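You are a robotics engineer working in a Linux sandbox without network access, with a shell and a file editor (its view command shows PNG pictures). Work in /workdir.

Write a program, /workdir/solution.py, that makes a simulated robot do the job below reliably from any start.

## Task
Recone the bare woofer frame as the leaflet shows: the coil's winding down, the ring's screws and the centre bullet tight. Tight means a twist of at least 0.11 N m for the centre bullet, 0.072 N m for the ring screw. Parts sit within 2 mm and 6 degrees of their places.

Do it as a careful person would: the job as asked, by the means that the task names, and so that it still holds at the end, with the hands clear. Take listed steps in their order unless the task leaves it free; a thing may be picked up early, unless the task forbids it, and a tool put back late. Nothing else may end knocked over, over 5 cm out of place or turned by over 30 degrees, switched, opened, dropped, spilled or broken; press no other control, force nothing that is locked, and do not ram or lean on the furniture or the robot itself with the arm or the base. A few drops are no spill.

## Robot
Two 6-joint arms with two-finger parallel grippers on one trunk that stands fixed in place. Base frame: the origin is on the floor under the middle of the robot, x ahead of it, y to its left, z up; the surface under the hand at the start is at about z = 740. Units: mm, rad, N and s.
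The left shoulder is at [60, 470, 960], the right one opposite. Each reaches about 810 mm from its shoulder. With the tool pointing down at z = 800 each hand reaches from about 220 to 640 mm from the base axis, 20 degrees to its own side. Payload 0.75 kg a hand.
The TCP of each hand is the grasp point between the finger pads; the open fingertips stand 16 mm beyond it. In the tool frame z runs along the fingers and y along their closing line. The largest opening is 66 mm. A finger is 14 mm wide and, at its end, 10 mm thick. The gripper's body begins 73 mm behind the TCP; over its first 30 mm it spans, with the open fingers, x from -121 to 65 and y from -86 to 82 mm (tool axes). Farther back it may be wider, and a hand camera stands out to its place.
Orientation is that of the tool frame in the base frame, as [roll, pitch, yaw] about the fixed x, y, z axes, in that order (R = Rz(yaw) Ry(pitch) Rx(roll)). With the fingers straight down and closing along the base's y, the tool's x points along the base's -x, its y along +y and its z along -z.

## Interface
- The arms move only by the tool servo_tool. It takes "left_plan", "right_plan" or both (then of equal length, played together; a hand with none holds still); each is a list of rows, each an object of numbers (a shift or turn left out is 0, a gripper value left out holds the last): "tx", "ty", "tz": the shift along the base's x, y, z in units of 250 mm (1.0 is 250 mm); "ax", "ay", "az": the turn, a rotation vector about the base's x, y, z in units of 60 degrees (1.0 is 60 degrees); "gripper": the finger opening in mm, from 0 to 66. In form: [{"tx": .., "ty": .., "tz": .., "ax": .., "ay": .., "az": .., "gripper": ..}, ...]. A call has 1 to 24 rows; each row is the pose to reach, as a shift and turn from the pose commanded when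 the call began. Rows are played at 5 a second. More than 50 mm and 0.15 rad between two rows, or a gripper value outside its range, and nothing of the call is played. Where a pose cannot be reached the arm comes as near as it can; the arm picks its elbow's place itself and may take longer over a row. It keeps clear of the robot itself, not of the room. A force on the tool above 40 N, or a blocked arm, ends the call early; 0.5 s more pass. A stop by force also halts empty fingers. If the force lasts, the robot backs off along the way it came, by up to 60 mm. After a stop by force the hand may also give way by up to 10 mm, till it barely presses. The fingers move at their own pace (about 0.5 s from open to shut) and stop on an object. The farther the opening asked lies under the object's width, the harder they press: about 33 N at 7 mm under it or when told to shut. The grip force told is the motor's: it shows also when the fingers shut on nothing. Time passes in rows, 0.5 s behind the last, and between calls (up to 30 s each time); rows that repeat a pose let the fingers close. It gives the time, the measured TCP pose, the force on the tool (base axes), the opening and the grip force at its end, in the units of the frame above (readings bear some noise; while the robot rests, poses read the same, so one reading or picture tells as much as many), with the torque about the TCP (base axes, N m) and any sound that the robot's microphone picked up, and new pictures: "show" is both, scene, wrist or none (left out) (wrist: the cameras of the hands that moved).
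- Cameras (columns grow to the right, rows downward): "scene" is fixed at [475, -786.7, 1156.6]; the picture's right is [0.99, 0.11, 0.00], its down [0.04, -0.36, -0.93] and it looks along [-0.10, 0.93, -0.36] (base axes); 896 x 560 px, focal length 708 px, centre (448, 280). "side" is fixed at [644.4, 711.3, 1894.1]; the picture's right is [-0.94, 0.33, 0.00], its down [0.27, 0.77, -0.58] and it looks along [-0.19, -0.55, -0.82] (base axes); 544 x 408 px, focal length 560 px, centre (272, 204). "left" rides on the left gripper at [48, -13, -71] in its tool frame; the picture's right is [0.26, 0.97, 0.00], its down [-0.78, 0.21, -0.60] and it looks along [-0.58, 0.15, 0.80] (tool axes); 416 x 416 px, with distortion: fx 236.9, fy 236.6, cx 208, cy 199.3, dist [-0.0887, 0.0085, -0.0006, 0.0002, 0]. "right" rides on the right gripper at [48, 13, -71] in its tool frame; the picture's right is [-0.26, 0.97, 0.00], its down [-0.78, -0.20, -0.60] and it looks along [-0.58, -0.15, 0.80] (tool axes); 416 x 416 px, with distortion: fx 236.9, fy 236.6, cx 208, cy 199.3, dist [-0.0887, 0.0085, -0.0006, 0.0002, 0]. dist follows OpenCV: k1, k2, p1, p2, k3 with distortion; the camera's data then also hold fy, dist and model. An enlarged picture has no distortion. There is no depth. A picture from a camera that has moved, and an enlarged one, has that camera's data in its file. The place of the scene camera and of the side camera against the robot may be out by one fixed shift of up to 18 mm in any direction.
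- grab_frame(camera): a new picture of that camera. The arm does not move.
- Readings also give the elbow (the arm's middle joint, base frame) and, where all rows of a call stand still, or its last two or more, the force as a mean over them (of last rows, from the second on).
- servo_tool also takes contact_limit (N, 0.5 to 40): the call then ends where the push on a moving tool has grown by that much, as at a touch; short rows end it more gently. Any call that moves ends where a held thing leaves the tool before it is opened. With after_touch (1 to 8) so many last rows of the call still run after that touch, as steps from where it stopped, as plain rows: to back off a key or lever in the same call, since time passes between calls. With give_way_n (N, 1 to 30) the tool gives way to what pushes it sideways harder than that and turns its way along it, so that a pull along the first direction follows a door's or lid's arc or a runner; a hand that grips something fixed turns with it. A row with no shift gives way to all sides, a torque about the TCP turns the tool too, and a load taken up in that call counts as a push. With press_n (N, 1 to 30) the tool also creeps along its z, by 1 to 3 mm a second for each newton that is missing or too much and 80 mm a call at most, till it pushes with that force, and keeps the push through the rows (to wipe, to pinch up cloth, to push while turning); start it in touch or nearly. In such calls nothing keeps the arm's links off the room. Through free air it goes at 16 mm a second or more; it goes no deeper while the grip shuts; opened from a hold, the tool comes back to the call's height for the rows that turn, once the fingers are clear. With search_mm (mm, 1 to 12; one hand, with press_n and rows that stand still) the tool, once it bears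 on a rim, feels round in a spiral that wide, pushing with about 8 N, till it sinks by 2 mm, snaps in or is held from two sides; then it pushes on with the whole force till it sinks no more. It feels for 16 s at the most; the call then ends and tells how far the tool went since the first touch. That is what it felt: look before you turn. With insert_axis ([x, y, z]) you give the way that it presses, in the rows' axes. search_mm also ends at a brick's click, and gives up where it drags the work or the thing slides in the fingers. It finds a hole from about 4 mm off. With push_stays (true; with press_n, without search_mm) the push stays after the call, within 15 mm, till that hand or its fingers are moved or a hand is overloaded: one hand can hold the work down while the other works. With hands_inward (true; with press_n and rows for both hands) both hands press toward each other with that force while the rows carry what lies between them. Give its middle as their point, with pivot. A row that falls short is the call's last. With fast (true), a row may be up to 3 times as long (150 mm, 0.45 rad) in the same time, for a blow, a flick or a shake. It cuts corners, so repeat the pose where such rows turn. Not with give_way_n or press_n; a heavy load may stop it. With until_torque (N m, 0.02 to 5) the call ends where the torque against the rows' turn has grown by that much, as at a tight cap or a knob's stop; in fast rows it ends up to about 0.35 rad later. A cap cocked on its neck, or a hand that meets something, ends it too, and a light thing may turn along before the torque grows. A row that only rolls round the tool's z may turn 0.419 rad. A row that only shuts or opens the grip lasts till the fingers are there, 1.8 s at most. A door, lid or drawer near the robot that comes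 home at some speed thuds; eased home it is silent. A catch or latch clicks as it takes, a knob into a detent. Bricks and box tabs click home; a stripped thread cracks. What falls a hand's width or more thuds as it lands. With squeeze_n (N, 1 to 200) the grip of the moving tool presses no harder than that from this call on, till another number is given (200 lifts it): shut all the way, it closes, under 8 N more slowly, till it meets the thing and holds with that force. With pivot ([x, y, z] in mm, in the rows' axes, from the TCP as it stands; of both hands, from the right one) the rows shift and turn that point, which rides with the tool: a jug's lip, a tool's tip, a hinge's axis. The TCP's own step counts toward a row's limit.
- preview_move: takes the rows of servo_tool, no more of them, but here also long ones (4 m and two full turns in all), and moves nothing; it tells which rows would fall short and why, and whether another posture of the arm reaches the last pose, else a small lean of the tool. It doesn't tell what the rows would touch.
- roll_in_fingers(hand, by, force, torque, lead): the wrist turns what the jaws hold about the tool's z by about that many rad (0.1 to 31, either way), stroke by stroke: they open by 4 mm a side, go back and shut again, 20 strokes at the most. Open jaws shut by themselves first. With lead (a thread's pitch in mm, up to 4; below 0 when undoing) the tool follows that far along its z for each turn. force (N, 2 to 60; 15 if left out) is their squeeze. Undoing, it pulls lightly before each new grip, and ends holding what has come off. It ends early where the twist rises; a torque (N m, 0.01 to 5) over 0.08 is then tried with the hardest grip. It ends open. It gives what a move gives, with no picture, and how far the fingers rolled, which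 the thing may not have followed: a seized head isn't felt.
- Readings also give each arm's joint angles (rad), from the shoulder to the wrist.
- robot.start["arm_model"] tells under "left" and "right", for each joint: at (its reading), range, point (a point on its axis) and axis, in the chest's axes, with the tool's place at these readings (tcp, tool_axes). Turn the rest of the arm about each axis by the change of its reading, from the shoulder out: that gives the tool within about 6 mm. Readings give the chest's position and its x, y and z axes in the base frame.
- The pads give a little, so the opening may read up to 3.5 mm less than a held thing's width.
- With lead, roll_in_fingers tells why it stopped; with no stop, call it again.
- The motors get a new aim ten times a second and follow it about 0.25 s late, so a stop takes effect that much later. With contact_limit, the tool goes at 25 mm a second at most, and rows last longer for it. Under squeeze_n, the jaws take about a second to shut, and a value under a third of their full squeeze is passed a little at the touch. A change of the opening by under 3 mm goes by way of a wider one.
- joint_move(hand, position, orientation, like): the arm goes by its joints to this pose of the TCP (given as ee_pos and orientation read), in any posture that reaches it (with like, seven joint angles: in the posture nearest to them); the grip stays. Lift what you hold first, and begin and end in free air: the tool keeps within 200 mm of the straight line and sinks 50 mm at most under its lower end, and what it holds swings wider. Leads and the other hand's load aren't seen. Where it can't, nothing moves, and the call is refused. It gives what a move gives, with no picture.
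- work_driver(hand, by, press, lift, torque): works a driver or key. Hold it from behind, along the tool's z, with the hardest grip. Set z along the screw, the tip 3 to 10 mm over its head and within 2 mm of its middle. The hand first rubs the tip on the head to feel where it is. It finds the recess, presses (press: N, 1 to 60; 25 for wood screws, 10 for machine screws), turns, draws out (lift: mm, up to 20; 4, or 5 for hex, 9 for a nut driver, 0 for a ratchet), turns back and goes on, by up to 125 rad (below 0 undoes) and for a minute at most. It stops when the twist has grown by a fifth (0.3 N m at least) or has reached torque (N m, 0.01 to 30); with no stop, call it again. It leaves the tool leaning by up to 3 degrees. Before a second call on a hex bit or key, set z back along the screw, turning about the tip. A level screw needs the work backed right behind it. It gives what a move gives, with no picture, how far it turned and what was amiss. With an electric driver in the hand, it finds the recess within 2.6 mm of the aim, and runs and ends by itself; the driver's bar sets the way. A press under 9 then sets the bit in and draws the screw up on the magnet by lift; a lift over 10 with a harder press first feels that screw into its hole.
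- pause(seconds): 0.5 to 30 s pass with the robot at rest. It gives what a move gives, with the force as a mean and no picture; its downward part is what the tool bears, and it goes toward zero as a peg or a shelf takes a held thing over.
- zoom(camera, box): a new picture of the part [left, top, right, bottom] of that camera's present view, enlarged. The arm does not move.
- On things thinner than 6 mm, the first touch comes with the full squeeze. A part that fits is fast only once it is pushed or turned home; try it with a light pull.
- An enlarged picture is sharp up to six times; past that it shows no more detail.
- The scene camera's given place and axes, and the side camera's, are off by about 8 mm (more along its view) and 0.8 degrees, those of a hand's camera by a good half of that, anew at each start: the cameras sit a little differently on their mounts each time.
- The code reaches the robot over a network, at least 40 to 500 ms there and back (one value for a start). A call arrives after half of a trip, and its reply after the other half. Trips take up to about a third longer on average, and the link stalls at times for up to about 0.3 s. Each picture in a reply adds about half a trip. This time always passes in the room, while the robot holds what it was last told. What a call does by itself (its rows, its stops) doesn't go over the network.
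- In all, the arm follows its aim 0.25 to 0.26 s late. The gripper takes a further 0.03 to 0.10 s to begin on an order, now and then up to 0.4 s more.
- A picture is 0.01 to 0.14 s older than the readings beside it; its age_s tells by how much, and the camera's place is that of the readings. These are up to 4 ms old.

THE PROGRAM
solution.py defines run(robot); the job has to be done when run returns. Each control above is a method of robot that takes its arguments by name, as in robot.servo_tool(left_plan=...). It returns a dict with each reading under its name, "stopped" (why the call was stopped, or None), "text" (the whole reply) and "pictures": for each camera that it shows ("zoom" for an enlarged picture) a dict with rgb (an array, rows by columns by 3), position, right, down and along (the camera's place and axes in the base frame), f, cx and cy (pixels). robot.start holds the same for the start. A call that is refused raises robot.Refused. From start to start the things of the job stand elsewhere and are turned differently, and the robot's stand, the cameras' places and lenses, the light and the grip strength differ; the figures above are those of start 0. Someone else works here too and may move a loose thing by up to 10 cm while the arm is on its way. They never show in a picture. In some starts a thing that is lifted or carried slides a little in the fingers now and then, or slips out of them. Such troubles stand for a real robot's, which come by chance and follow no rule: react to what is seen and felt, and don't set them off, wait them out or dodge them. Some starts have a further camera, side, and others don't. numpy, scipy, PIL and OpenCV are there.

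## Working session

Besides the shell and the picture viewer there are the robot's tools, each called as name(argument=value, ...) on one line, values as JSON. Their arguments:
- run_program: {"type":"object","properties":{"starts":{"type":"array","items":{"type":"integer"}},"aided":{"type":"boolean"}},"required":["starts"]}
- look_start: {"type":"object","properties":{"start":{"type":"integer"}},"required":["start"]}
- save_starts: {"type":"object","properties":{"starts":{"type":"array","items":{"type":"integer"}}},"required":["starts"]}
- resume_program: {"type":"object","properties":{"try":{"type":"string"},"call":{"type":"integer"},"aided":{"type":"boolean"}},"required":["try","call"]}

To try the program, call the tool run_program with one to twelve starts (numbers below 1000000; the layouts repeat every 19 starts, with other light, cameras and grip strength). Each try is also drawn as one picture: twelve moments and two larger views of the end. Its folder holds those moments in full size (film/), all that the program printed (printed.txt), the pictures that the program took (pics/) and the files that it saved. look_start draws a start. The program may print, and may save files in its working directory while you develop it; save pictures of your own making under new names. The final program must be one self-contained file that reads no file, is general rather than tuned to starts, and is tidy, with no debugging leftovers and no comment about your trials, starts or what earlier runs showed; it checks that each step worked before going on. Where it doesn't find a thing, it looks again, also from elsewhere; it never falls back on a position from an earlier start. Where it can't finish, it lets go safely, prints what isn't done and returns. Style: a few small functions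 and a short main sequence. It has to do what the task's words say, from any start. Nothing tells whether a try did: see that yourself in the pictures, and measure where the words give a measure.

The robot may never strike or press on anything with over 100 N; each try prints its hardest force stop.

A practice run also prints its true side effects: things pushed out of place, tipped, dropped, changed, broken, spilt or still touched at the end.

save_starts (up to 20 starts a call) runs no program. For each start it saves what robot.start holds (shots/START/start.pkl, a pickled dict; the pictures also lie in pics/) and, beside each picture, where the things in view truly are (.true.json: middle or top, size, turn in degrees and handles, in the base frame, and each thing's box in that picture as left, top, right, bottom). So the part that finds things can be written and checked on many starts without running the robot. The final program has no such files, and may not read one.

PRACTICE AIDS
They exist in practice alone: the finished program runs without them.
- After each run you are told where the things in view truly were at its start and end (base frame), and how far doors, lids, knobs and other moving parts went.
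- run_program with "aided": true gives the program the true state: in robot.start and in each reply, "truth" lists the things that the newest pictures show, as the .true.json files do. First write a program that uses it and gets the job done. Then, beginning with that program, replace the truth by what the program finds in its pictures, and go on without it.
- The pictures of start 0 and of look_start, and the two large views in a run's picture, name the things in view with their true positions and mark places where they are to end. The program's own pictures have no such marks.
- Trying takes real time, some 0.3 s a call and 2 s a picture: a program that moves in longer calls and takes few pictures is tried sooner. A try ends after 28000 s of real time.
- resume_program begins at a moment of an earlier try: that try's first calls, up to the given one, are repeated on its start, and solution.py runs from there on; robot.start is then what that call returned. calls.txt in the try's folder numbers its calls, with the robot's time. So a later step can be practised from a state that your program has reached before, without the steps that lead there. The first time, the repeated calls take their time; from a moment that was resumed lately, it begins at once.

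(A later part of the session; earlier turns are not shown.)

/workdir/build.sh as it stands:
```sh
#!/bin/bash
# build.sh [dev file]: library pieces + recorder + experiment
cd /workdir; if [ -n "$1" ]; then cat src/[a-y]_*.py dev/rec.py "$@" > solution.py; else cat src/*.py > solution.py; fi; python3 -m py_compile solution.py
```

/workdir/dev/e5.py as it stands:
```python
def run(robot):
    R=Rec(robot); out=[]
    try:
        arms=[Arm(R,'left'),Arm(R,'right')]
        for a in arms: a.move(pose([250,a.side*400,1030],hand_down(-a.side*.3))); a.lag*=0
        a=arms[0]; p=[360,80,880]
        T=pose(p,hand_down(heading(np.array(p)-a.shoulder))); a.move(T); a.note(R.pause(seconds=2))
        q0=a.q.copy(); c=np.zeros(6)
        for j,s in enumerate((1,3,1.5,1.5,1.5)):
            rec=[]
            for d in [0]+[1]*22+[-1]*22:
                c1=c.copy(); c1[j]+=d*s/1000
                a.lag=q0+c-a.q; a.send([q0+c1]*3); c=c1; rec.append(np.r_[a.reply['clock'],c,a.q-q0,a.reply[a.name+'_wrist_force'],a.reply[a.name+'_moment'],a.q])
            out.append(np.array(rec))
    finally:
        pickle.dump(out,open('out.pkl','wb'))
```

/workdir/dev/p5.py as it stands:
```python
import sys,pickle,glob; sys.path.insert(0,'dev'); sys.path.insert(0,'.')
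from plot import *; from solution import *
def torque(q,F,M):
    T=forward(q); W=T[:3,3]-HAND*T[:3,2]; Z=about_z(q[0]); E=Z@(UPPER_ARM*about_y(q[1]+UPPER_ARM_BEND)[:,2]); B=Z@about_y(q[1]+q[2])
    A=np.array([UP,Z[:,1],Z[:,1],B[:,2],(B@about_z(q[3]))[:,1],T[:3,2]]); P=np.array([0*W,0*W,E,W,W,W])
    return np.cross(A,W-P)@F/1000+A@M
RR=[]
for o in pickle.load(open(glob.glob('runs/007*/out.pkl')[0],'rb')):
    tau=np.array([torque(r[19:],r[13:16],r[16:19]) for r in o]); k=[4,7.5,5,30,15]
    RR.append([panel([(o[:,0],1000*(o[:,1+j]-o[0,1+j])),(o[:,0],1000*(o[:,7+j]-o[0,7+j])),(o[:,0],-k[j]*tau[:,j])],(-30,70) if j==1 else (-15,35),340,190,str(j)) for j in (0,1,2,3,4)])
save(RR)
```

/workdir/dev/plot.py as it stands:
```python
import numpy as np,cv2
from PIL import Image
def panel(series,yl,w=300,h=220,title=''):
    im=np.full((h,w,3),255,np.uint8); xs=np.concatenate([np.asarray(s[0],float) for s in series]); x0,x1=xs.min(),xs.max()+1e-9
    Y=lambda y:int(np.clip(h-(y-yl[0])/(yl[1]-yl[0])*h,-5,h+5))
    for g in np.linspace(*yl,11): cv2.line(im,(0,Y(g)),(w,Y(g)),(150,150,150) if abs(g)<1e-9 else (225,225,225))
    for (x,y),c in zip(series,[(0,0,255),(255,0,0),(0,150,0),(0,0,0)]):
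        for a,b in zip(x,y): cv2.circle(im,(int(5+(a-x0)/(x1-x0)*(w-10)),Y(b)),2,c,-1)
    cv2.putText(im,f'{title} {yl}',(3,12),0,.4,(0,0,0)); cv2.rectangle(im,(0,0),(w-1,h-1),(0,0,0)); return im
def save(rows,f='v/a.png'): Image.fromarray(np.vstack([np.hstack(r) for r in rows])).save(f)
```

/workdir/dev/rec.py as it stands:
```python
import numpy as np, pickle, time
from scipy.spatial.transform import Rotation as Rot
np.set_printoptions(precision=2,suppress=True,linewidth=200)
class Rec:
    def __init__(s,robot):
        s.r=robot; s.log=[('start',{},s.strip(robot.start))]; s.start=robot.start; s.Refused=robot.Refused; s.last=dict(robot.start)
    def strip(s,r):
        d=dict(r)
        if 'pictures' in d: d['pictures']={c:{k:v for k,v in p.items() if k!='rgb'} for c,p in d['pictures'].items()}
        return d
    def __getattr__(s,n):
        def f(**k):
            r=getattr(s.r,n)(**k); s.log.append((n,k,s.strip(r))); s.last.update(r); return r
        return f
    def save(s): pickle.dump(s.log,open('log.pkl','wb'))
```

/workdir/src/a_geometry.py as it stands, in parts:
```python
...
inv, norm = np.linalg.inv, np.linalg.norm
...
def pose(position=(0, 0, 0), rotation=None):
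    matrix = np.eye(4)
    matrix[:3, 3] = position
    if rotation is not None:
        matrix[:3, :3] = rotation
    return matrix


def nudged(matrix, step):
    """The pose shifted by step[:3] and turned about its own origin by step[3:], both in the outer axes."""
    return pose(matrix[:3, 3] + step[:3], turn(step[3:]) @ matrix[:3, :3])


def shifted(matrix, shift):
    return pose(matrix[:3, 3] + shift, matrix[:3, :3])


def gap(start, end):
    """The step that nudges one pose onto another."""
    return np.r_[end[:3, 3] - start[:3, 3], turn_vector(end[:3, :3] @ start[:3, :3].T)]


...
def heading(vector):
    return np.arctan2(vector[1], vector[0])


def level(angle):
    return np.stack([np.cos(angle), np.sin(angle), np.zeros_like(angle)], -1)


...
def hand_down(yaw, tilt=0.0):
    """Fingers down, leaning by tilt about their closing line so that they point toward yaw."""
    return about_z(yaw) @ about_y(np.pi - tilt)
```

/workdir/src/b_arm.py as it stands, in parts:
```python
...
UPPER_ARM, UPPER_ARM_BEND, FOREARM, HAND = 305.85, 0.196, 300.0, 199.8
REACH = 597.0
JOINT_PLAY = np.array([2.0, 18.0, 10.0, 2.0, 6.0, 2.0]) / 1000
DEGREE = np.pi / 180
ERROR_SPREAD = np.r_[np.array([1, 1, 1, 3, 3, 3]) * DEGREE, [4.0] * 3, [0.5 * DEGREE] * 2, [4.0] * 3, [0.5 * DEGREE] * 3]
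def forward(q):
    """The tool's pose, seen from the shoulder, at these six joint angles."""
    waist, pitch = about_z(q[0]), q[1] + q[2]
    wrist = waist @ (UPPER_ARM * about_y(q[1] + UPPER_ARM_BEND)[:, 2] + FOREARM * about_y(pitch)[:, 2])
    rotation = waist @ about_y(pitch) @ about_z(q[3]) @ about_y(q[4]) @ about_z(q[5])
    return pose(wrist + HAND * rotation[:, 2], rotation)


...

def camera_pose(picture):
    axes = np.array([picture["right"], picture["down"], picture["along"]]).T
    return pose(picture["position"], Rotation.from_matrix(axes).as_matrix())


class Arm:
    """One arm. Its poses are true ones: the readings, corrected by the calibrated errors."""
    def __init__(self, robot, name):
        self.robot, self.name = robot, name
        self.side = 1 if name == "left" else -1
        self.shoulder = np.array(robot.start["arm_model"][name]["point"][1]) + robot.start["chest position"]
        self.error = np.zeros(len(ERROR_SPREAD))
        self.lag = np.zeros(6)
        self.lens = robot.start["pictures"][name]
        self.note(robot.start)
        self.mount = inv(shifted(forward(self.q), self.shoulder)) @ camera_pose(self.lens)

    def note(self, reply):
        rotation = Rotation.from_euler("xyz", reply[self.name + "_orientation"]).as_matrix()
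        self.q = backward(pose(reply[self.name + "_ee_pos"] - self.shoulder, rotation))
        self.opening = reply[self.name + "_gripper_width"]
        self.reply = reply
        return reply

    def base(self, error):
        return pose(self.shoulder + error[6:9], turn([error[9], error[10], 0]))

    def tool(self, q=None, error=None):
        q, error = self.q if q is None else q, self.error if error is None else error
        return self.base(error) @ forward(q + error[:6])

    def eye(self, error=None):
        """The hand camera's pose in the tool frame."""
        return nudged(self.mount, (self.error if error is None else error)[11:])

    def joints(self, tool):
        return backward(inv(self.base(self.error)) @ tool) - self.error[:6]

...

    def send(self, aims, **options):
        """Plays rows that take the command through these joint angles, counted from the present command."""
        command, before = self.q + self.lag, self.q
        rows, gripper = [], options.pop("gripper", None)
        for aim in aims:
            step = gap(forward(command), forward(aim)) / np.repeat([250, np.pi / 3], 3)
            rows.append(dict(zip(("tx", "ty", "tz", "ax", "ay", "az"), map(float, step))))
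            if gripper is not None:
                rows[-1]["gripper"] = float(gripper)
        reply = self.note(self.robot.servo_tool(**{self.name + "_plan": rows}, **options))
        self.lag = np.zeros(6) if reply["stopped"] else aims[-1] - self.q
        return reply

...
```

View /workdir/v/a.png

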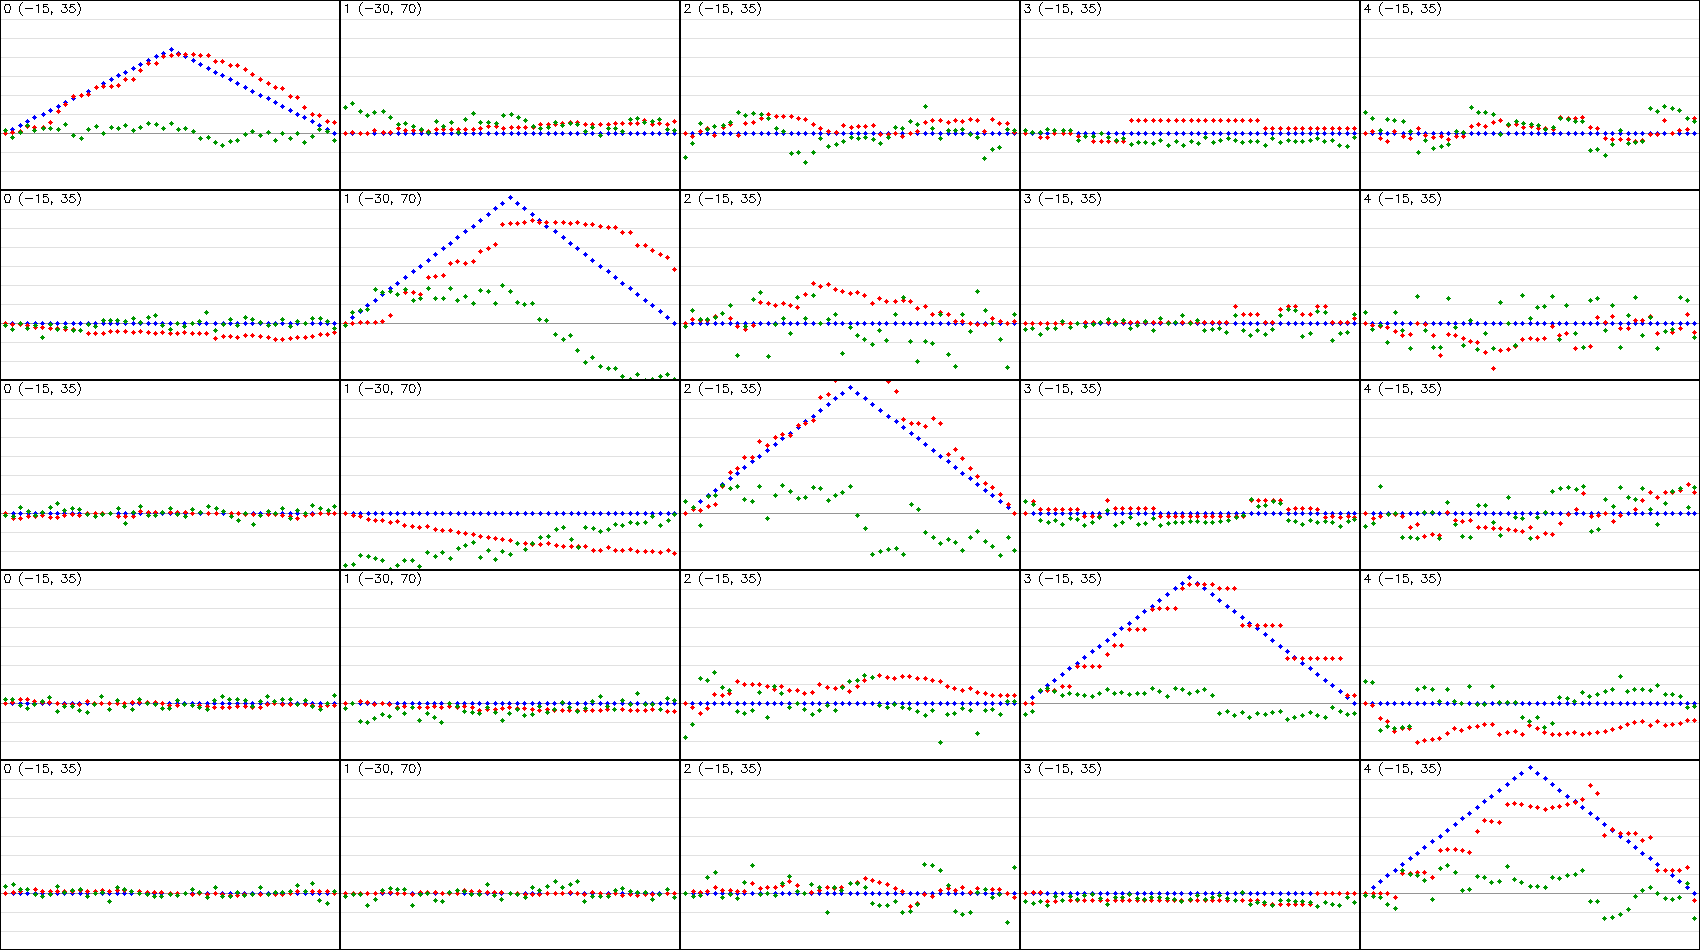

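```bash
cd /workdir; sed -i 's/a.send(\[q0+c1\]\*3)/w=np.array([0,0,0,0,0,.025]); a.send([q0+c1-w,q0+c1+w,q0+c1])/' dev/e5.py; ./build.sh dev/e5.py; sed -i 's/007/008/' dev/p5.py
```

```text
(no output)
```

run_program(starts=[1])

```text
start 1: the program ran to its end; ended at 325 s after 229 calls; force stops 0; side effects: none; picture: runs/008_start1/film.png
truly, at the start (base frame, mm): bare woofer frame middle [359.0, 81.0, 776.0], turned -102.0 degrees; voice coil middle [403.0, 203.0, 760.0], turned -100.0 degrees; spider ring middle [338.0, 323.0, 754.0], turned -87.0 degrees; paper cone middle [495.0, 355.0, 754.0], turned -139.0 degrees; clamp ring middle [392.0, -195.0, 744.0], turned 4.0 degrees; centre bullet middle [504.0, -91.0, 777.0], turned -97.0 degrees; ring screw middle [574.0, 85.0, 749.0], turned -17.0 degrees; ring screw middle [382.0, -83.0, 749.0], turned 5.0 degrees; ring screw middle [560.0, 216.0, 749.0], turned -150.0 degrees; ring screw middle [494.0, 101.0, 749.0], turned 118.0 degrees; electric cross screwdriver middle [549.0, -148.0, 899.0], turned -90.0 degrees; way bar (green end pushed in: it drives in; red: o middle [544.0, -148.0, 848.0], slid to 5.0 (shut -5.0, open 5.0); cross screwdriver middle [550.0, -234.0, 841.0], turned -90.0 degrees; electric cross screwdriver shaft middle [550.0, -148.0, 795.0], turned to -0.0 degrees (shut 0.0, open 360.0); leaflet middle [746.0, 225.0, 873.0], turned -84.0 degrees
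truly, at the end (base frame, mm): bare woofer frame middle [359.0, 81.0, 776.0], turned -102.0 degrees; voice coil middle [403.0, 203.0, 760.0], turned -100.0 degrees; spider ring middle [338.0, 323.0, 754.0], turned -87.0 degrees; paper cone middle [495.0, 355.0, 754.0], turned -139.0 degrees; clamp ring middle [392.0, -195.0, 744.0], turned 4.0 degrees; centre bullet middle [504.0, -91.0, 777.0], turned -97.0 degrees; ring screw middle [574.0, 85.0, 749.0], turned -17.0 degrees; ring screw middle [382.0, -83.0, 749.0], turned 5.0 degrees; ring screw middle [560.0, 216.0, 749.0], turned -150.0 degrees; ring screw middle [494.0, 101.0, 749.0], turned 118.0 degrees; way bar (green end pushed in: it drives in; red: o middle [544.0, -148.0, 848.0], slid to 5.0 (shut -5.0, open 5.0); electric cross screwdriver middle [549.0, -148.0, 899.0], turned -90.0 degrees; electric cross screwdriver shaft middle [550.0, -148.0, 795.0], turned to -0.0 degrees (shut 0.0, open 360.0); scrap tray middle [420.0, -490.0, 754.0], turned -90.0 degrees; cross screwdriver middle [550.0, -234.0, 841.0], turned -90.0 degrees; leaflet middle [746.0, 225.0, 873.0], turned -84.0 degrees
truly, parts that move: way bar (green end pushed in: it drives in; red: o slides from -5 (shut) to 5 (open) mm: 5 at the start, 5 to 5 on the way, 5 at the end; electric cross screwdriver shaft turns from 0 (shut) to 360 (open) degrees: -0 at the start, -0 to -0 on the way, -0 at the end
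```

```bash
cd /workdir; python3 dev/p5.py
```

```text
(no output)
```

View /workdir/v/a.png

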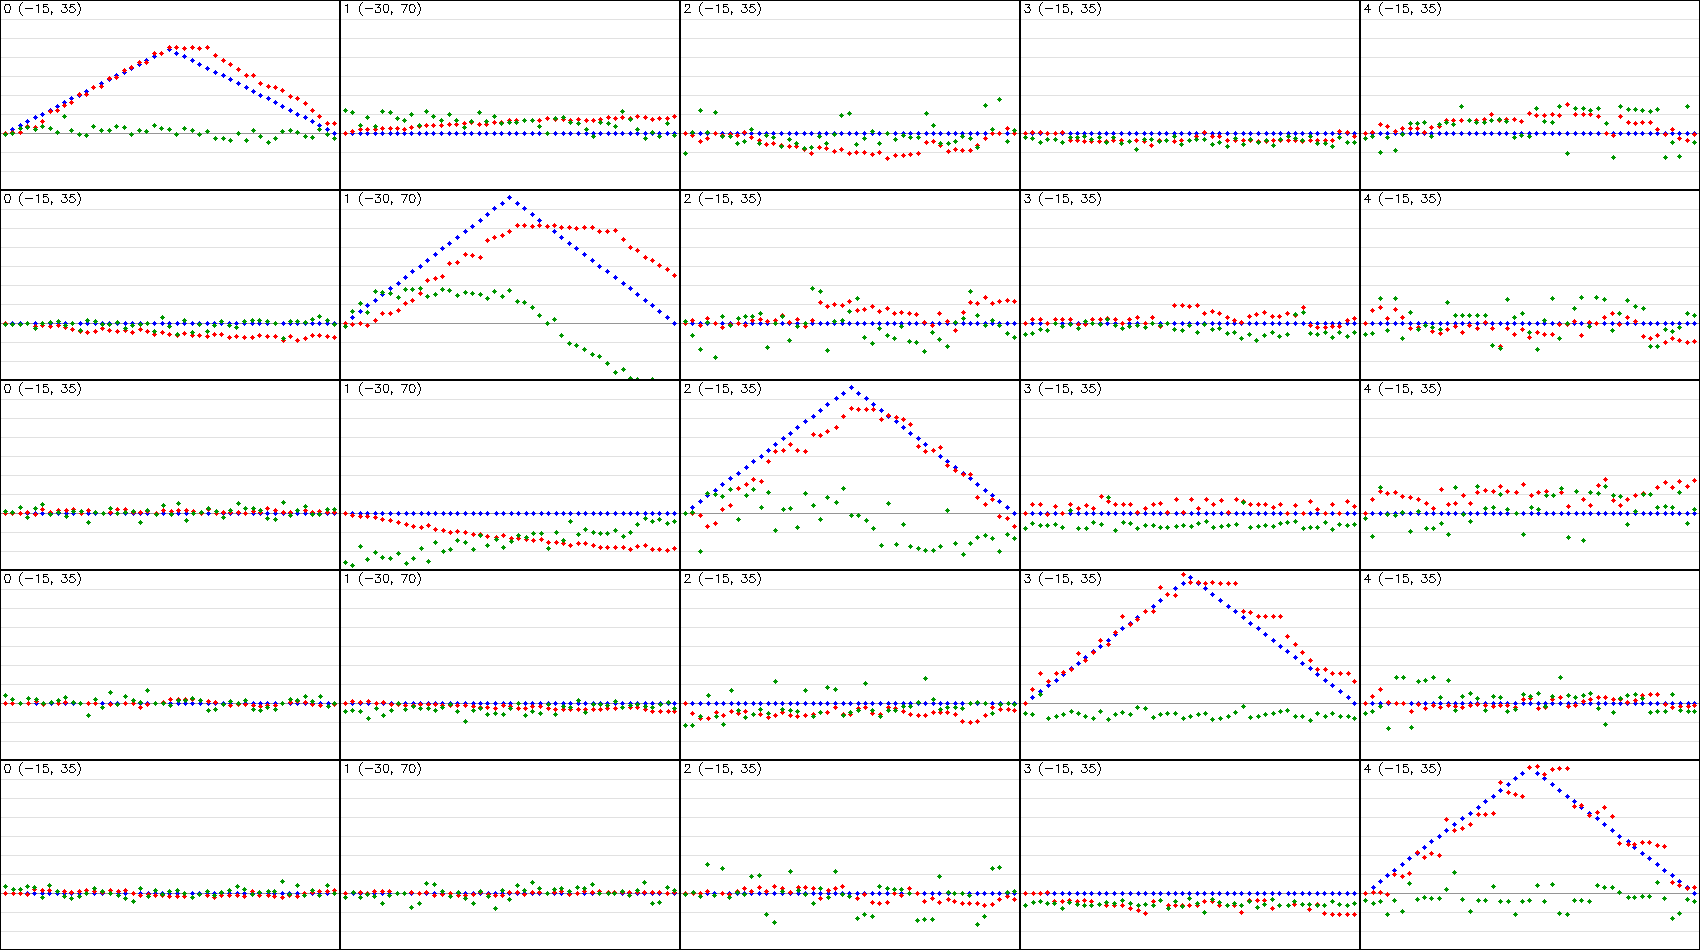

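```bash
cd /workdir
python3 - <<'E'
s=open('src/b_arm.py').read()
s=s.replace("JOINT_PLAY = np.array([2.0, 18.0, 10.0, 2.0, 6.0, 2.0]) / 1000\n","""JOINT_GIVE = np.array([4.0, 7.5, 5.0, 25.0, 13.0, 0.0]) / 1000  # rad of lag for each N m
LEAD_UP = np.array([1.5, 17.0, 6.5, 2.0, 4.0, 2.0]) / 1000  # lag at which friction lets a joint go
LEAD_DOWN = np.array([1.5, 25.0, 6.5, 2.0, 4.0, 2.0]) / 1000
""")
s=s.replace('''def camera_pose(picture):''','''def jacobian(q):
    return np.array([gap(forward(q), forward(q + step)) for step in np.eye(6) * 1e-5]).T / 1e-5


def lead(travel):
    """How far the command must run ahead of joints that are to travel this way."""
    return np.where(travel > 0, LEAD_UP, LEAD_DOWN) * np.clip(travel / 0.0008, -1, 1)


def camera_pose(picture):''')
s=s.replace("        self.lag = np.zeros(6)\n","",1)
s=s.replace("""        self.reply = reply
""","""        self.reply = reply
        force, arm = np.array(reply[self.name + "_wrist_force"]), jacobian(self.q)
        moment = reply[self.name + "_moment"] - np.cross(HAND * rotation[:, 2], force) / 1000
        self.lag = -JOINT_GIVE * (arm.T @ np.r_[force / 1000, moment])
""")
s=s[:s.index("    def send(")]+'''    def send(self, aims, gripper=None, **options):
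        """Plays rows that take the motors' command through these joint angles."""
        command, rows = forward(self.q + self.lag), []
        for aim in aims:
            step = gap(command, forward(aim)) / np.repeat([250, np.pi / 3], 3)
            rows.append(dict(zip(("tx", "ty", "tz", "ax", "ay", "az"), map(float, step))))
            if gripper is not None:
                rows[-1]["gripper"] = float(gripper)
        return self.note(self.robot.servo_tool(**{self.name + "_plan": rows}, **options))

    def move(self, goal, pace=28.0, **options):
        """Moves the tool in a straight line, leading each joint so that friction does not bend the line."""
        while True:
            start = self.tool()
            step = gap(start, goal)
            count = int(np.ceil(max(norm(step[:3]) / pace, norm(step[3:]) / 0.1, 1)))
            path = [self.q] + [self.joints(nudged(start, step * (i + 1) / count)) for i in range(min(count, 21))]
            aims = [b + lead((b - a) * count) for a, b in zip(path, path[1:])]
            reply = self.send(aims + [aims[-1], aims[-1], path[-1]], **options)
            if count <= 21 or reply["stopped"]:
                return reply

    def settle(self, goal, tolerance=0.4, tries=8):
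        """Homes in on a pose. The shoulder sticks most, so the other joints take the last millimetres."""
        urge, last = np.zeros(6), np.zeros(6)
        for _ in range(tries):
            miss = gap(self.tool(), goal)
            if norm(miss[:3]) < tolerance and norm(miss[3:]) < 0.02:
                return True
            travel = self.joints(goal) - self.q
            if abs(travel[1]) < 0.007:
                weight = np.repeat([1, 25], 3)
                free = [0, 2, 3, 4, 5]
                travel[1] = 0
                travel[free] = np.linalg.lstsq(jacobian(self.q)[:, free] * weight[:, None], miss * weight, rcond=None)[0]
            urge = np.where(travel * last > 0, urge + 0.5 * travel, 0)
            aim, last = self.q + travel, travel
            self.send([aim + lead(travel) + urge] * 3 + [aim])
        return norm(gap(self.tool(), goal)[:3]) < tolerance

'''
open('src/b_arm.py','w').write(s)
E
cat > dev/e3.py <<'E'
def run(robot):
    R=Rec(robot); rng=np.random.default_rng(1); out=[]
    try:
        arms=[Arm(R,'left'),Arm(R,'right')]
        for a in arms: a.move(pose([250,a.side*400,1030],hand_down(-a.side*.3)))
        for a in arms:
            for k in range(4):
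                p=np.array([rng.uniform(300,400),a.side*rng.uniform(30,300),rng.uniform(870,900)])
                if k==3: p=a.shoulder+585*level(-a.side*.9)-[0,0,80]
                az=heading(p-a.shoulder); T=pose(p,hand_down(az+rng.uniform(-1,1)*(k==1),.3*(k==2)))
                for d in ([0,0,0],[0,0,-30],[0,0,-6],[1.5,0,0],[0,0,10]):
                    T=shifted(T,d); n0=len(R.log)
                    a.move(T,pace=28 if d==[0,0,0] else 5); e0=gap(T,a.tool()); a.settle(T)
                    errs=[]
                    for n,_,r in R.log[n0:]: errs.append(round(float(norm(np.array(r[a.name+'_ee_pos'])-T[:3,3])),1))
                    e=gap(T,a.tool()); a.note(R.pause(seconds=2))
                    out.append(f"{a.name[0]} {k} {d} first {e0[:3].round(1)} {errs} deg {np.degrees(norm(e[3:])):.1f} later {norm(gap(T,a.tool())[:3]):.1f}")
            a.move(pose([250,a.side*400,1030],hand_down(-a.side*.3)))
    finally:
        R.save(); open('out.txt','w').write('\n'.join(out))
E
./build.sh dev/e3.py
```

```text
(no output)
```

run_program(starts=[7])

```text
start 7: the program ran to its end; ended at 608 s after 356 calls; force stops 1, the hardest at 40 N; side effects: none; picture: runs/009_start7/film.png
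truly, at the start (base frame, mm): bare woofer frame middle [351.0, -48.0, 776.0], turned 91.0 degrees; voice coil middle [491.0, 69.0, 760.0], turned -23.0 degrees; spider ring middle [335.0, 230.0, 754.0], turned -90.0 degrees; paper cone middle [475.0, 180.0, 762.0], turned -90.0 degrees; clamp ring middle [401.0, -321.0, 744.0], turned -98.0 degrees; centre bullet middle [480.0, -94.0, 777.0], turned 9.0 degrees; ring screw middle [294.0, 117.0, 749.0], turned -154.0 degrees; ring screw middle [358.0, -189.0, 749.0], turned -5.0 degrees; ring screw middle [381.0, 98.0, 749.0], turned -101.0 degrees; ring screw middle [567.0, 175.0, 749.0], turned -47.0 degrees; electric cross screwdriver middle [549.0, -248.0, 899.0], turned -90.0 degrees; way bar (green end pushed in: it drives in; red: o middle [544.0, -248.0, 848.0], slid to 5.0 (shut -5.0, open 5.0); electric cross screwdriver shaft middle [550.0, -248.0, 795.0], turned to -0.0 degrees (shut 0.0, open 360.0); cross screwdriver middle [550.0, -334.0, 841.0], turned -90.0 degrees
truly, at the end (base frame, mm): bare woofer frame middle [351.0, -48.0, 776.0], turned 91.0 degrees; voice coil middle [491.0, 69.0, 760.0], turned -23.0 degrees; spider ring middle [335.0, 230.0, 754.0], turned -90.0 degrees; paper cone middle [475.0, 180.0, 762.0], turned -90.0 degrees; clamp ring middle [401.0, -321.0, 744.0], turned -98.0 degrees; centre bullet middle [480.0, -94.0, 777.0], turned 9.0 degrees; ring screw middle [294.0, 117.0, 749.0], turned -154.0 degrees; ring screw middle [358.0, -189.0, 749.0], turned -5.0 degrees; ring screw middle [381.0, 98.0, 749.0], turned -101.0 degrees; ring screw middle [567.0, 175.0, 749.0], turned -47.0 degrees; cross screwdriver middle [550.0, -334.0, 841.0], turned -90.0 degrees;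 electric cross screwdriver middle [549.0, -248.0, 899.0], turned -90.0 degrees; way bar (green end pushed in: it drives in; red: o middle [544.0, -248.0, 848.0], slid to 5.0 (shut -5.0, open 5.0); scrap tray middle [420.0, -590.0, 754.0], turned -90.0 degrees; electric cross screwdriver shaft middle [550.0, -248.0, 795.0], turned to -0.0 degrees (shut 0.0, open 360.0)
truly, parts that move: way bar (green end pushed in: it drives in; red: o slides from -5 (shut) to 5 (open) mm: 5 at the start, 5 to 5 on the way, 5 at the end; electric cross screwdriver shaft turns from 0 (shut) to 360 (open) degrees: -0 at the start, -0 to -0 on the way, -0 at the end
```

```bash
cd /workdir; cat runs/009*/out.txt
```

```text
l 0 [0, 0, 0] first [ 0.3 -0.  -6.2] [6.2, 3.0, 2.4, 0.5, 0.6, 0.5, 1.2, 1.4, 1.3] deg 0.4 later 1.1
l 0 [0, 0, -30] first [-1.7  0.4 -2.1] [2.7, 2.2, 0.9, 0.4] deg 0.7 later 0.7
l 0 [0, 0, -6] first [-1.7  0.8 -2.2] [2.9, 0.6, 1.3, 2.8, 2.7, 2.8, 1.8, 0.9, 0.6] deg 0.5 later 1.1
l 0 [1.5, 0, 0] first [ 0.5 -1.   2.5] [2.7, 2.0, 1.5, 0.9, 0.8, 0.9, 1.3, 0.5, 1.1] deg 0.5 later 0.8
l 0 [0, 0, 10] first [ 0.7 -0.5  1.2] [1.5, 1.6, 3.1, 2.4, 0.6, 1.4, 0.9, 0.7, 0.6] deg 0.2 later 0.5
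l 1 [0, 0, 0] first [ 0.5  2.  -8.1] [8.4, 1.9, 2.0, 0.7, 1.0, 1.2, 0.5, 0.8, 0.8] deg 0.8 later 0.6
l 1 [0, 0, -30] first [ 0.1  3.3 -2.4] [4.1, 3.0, 1.4, 1.4, 1.1, 1.1, 1.7, 1.2, 0.7] deg 0.7 later 0.5
l 1 [0, 0, -6] first [-1.6  1.3 -3.5] [4.1, 0.6, 0.9, 1.1, 0.6, 0.9, 0.3] deg 0.7 later 0.7
l 1 [1.5, 0, 0] first [0.5 0.4 1. ] [1.2, 0.7, 1.1, 0.8, 2.1, 1.1, 1.3, 0.4, 1.2] deg 0.4 later 1.2
l 1 [0, 0, 10] first [-0.6  0.9  2. ] [2.2, 0.5, 0.8, 0.7, 0.5, 0.8, 1.2, 1.0, 0.9] deg 0.4 later 0.9
l 2 [0, 0, 0] first [-2.5  1.4 -7. ] [7.5, 2.1, 0.9, 0.4] deg 0.7 later 0.2
l 2 [0, 0, -30] first [ 0.8  1.  -2.1] [2.5, 2.4, 2.2, 1.3, 2.3, 1.0, 0.9, 0.6, 0.2] deg 0.7 later 0.7
l 2 [0, 0, -6] first [ 0.5 -0.3  0.8] [1.0, 0.5, 0.2] deg 0.5 later 0.3
l 2 [1.5, 0, 0] first [-1.8 -0.1 -1.9] [2.6, 2.2, 1.0, 0.7, 0.2] deg 0.6 later 0.4
l 2 [0, 0, 10] first [ 0.  -0.8  3. ] [3.1, 0.9, 1.6, 1.1, 1.0, 0.7, 1.4, 0.5, 0.7] deg 0.7 later 0.7
l 3 [0, 0, 0] first [ 0.1  0.5 -5. ] [5.0, 1.5, 2.8, 5.2, 1.5, 2.7, 3.7, 1.9, 1.7] deg 0.3 later 2.2
l 3 [0, 0, -30] first [-0.9  0.3 -2.1] [2.3, 3.2, 3.2, 7.8, 1.6, 1.2, 4.6, 2.3, 1.3] deg 0.3 later 1.3
l 3 [0, 0, -6] first [ 0.4 -0.4  3.5] [3.5, 1.6, 1.3, 3.6, 2.3, 1.3, 4.2, 2.8, 2.0] deg 0.2 later 1.9
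l 3 [1.5, 0, 0] first [-1.5  0.3 -1.9] [2.5, 3.5, 2.5, 2.1, 3.1, 5.8, 1.3, 3.9, 4.5] deg 0.6 later 4.0
l 3 [0, 0, 10] first [-0.8  1.1 -5.4] [5.6, 1.0, 4.0, 1.6, 1.2, 2.3, 6.8, 1.5, 3.4] deg 0.2 later 3.3
r 0 [0, 0, 0] first [-1.7 -1.6 -6.4] [6.8, 0.4, 0.2] deg 0.2 later 0.5
r 0 [0, 0, -30] first [-1.3 -1.1 -0.8] [1.9, 1.4, 0.8, 0.5, 1.0, 1.3, 2.7, 2.1, 0.8] deg 0.3 later 0.4
r 0 [0, 0, -6] first [-0.7 -1.3 -2.2] [2.6, 1.4, 1.5, 1.3, 0.9, 0.5, 0.4] deg 0.4 later 0.2
r 0 [1.5, 0, 0] first [0.5 0.1 0.2] [0.6, 1.1, 1.2, 1.6, 1.0, 1.3, 2.8, 0.6, 0.8] deg 0.3 later 0.9
r 0 [0, 0, 10] first [-0.1 -0.5 -0.6] [0.8, 2.0, 2.0, 0.7, 1.5, 0.9, 1.3, 0.5, 0.4] deg 0.1 later 0.7
r 1 [0, 0, 0] first [-1.2  0.1 -3.3] [3.5, 1.1, 1.1, 2.5, 1.3, 1.2, 0.4, 0.5, 0.1] deg 0.3 later 0.4
r 1 [0, 0, -30] first [-0.8 -0.9 -2.4] [2.7, 4.5, 2.2, 0.8, 0.9, 0.8, 0.9, 0.7, 0.5] deg 0.7 later 0.7
r 1 [0, 0, -6] first [-0.9 -0.1 -2.1] [2.3, 1.5, 2.8, 2.1, 2.6, 0.9, 1.1, 1.9, 0.5] deg 0.3 later 0.7
r 1 [1.5, 0, 0] first [-0.8 -0.5  0.1] [1.0, 0.8, 0.8, 1.4, 2.9, 1.6, 0.9, 0.8, 1.6] deg 0.5 later 1.8
r 1 [0, 0, 10] first [-0.   0.4 -1.5] [1.5, 1.3, 1.1, 2.1, 0.7, 1.7, 2.0, 1.2, 3.5] deg 0.2 later 2.9
r 2 [0, 0, 0] first [0.5 1.7 5.1] [5.4, 1.9, 2.6, 1.8, 1.5, 1.2, 0.7, 0.9, 1.6] deg 0.2 later 1.2
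r 2 [0, 0, -30] first [-0.7 -2.1 -2.3] [3.2, 0.8, 2.4, 1.7, 0.2] deg 0.4 later 1.1
r 2 [0, 0, -6] first [-2.  -1.4 -3.9] [4.6, 2.7, 1.0, 1.1, 0.3] deg 0.3 later 0.4
r 2 [1.5, 0, 0] first [-1.8 -1.3 -0.8] [2.4, 1.7, 1.0, 1.9, 0.9, 0.6, 1.1, 0.6, 2.0] deg 0.5 later 2.1
r 2 [0, 0, 10] first [-1.2 -0.1  0.7] [1.3, 0.5, 0.7, 0.7, 1.1, 0.3] deg 0.4 later 0.2
r 3 [0, 0, 0] first [ 2.1  0.8 -5.5] [5.9, 10.8, 4.4, 2.0, 6.7, 10.8, 6.0, 7.1, 1.8] deg 0.2 later 0.6
r 3 [0, 0, -30] first [-0.9 -0.9 18.3] [18.3, 4.8, 3.3, 2.4, 4.6, 2.6, 2.0, 2.8, 0.5] deg 0.4 later 0.5
r 3 [0, 0, -6] first [ 0.7 -0.6  0.1] [0.9, 3.4, 9.1, 6.8, 4.4, 3.6, 3.5, 6.6, 7.8] deg 0.2 later 6.3
r 3 [1.5, 0, 0] first [-1.6  0.4  1.2] [2.1, 0.3] deg 0.4 later 0.4
r 3 [0, 0, 10] first [0.8 0.3 2.6] [2.7, 1.3, 4.5, 1.6, 4.5, 1.7, 3.3, 7.4, 5.0] deg 0.4 later 4.0
```

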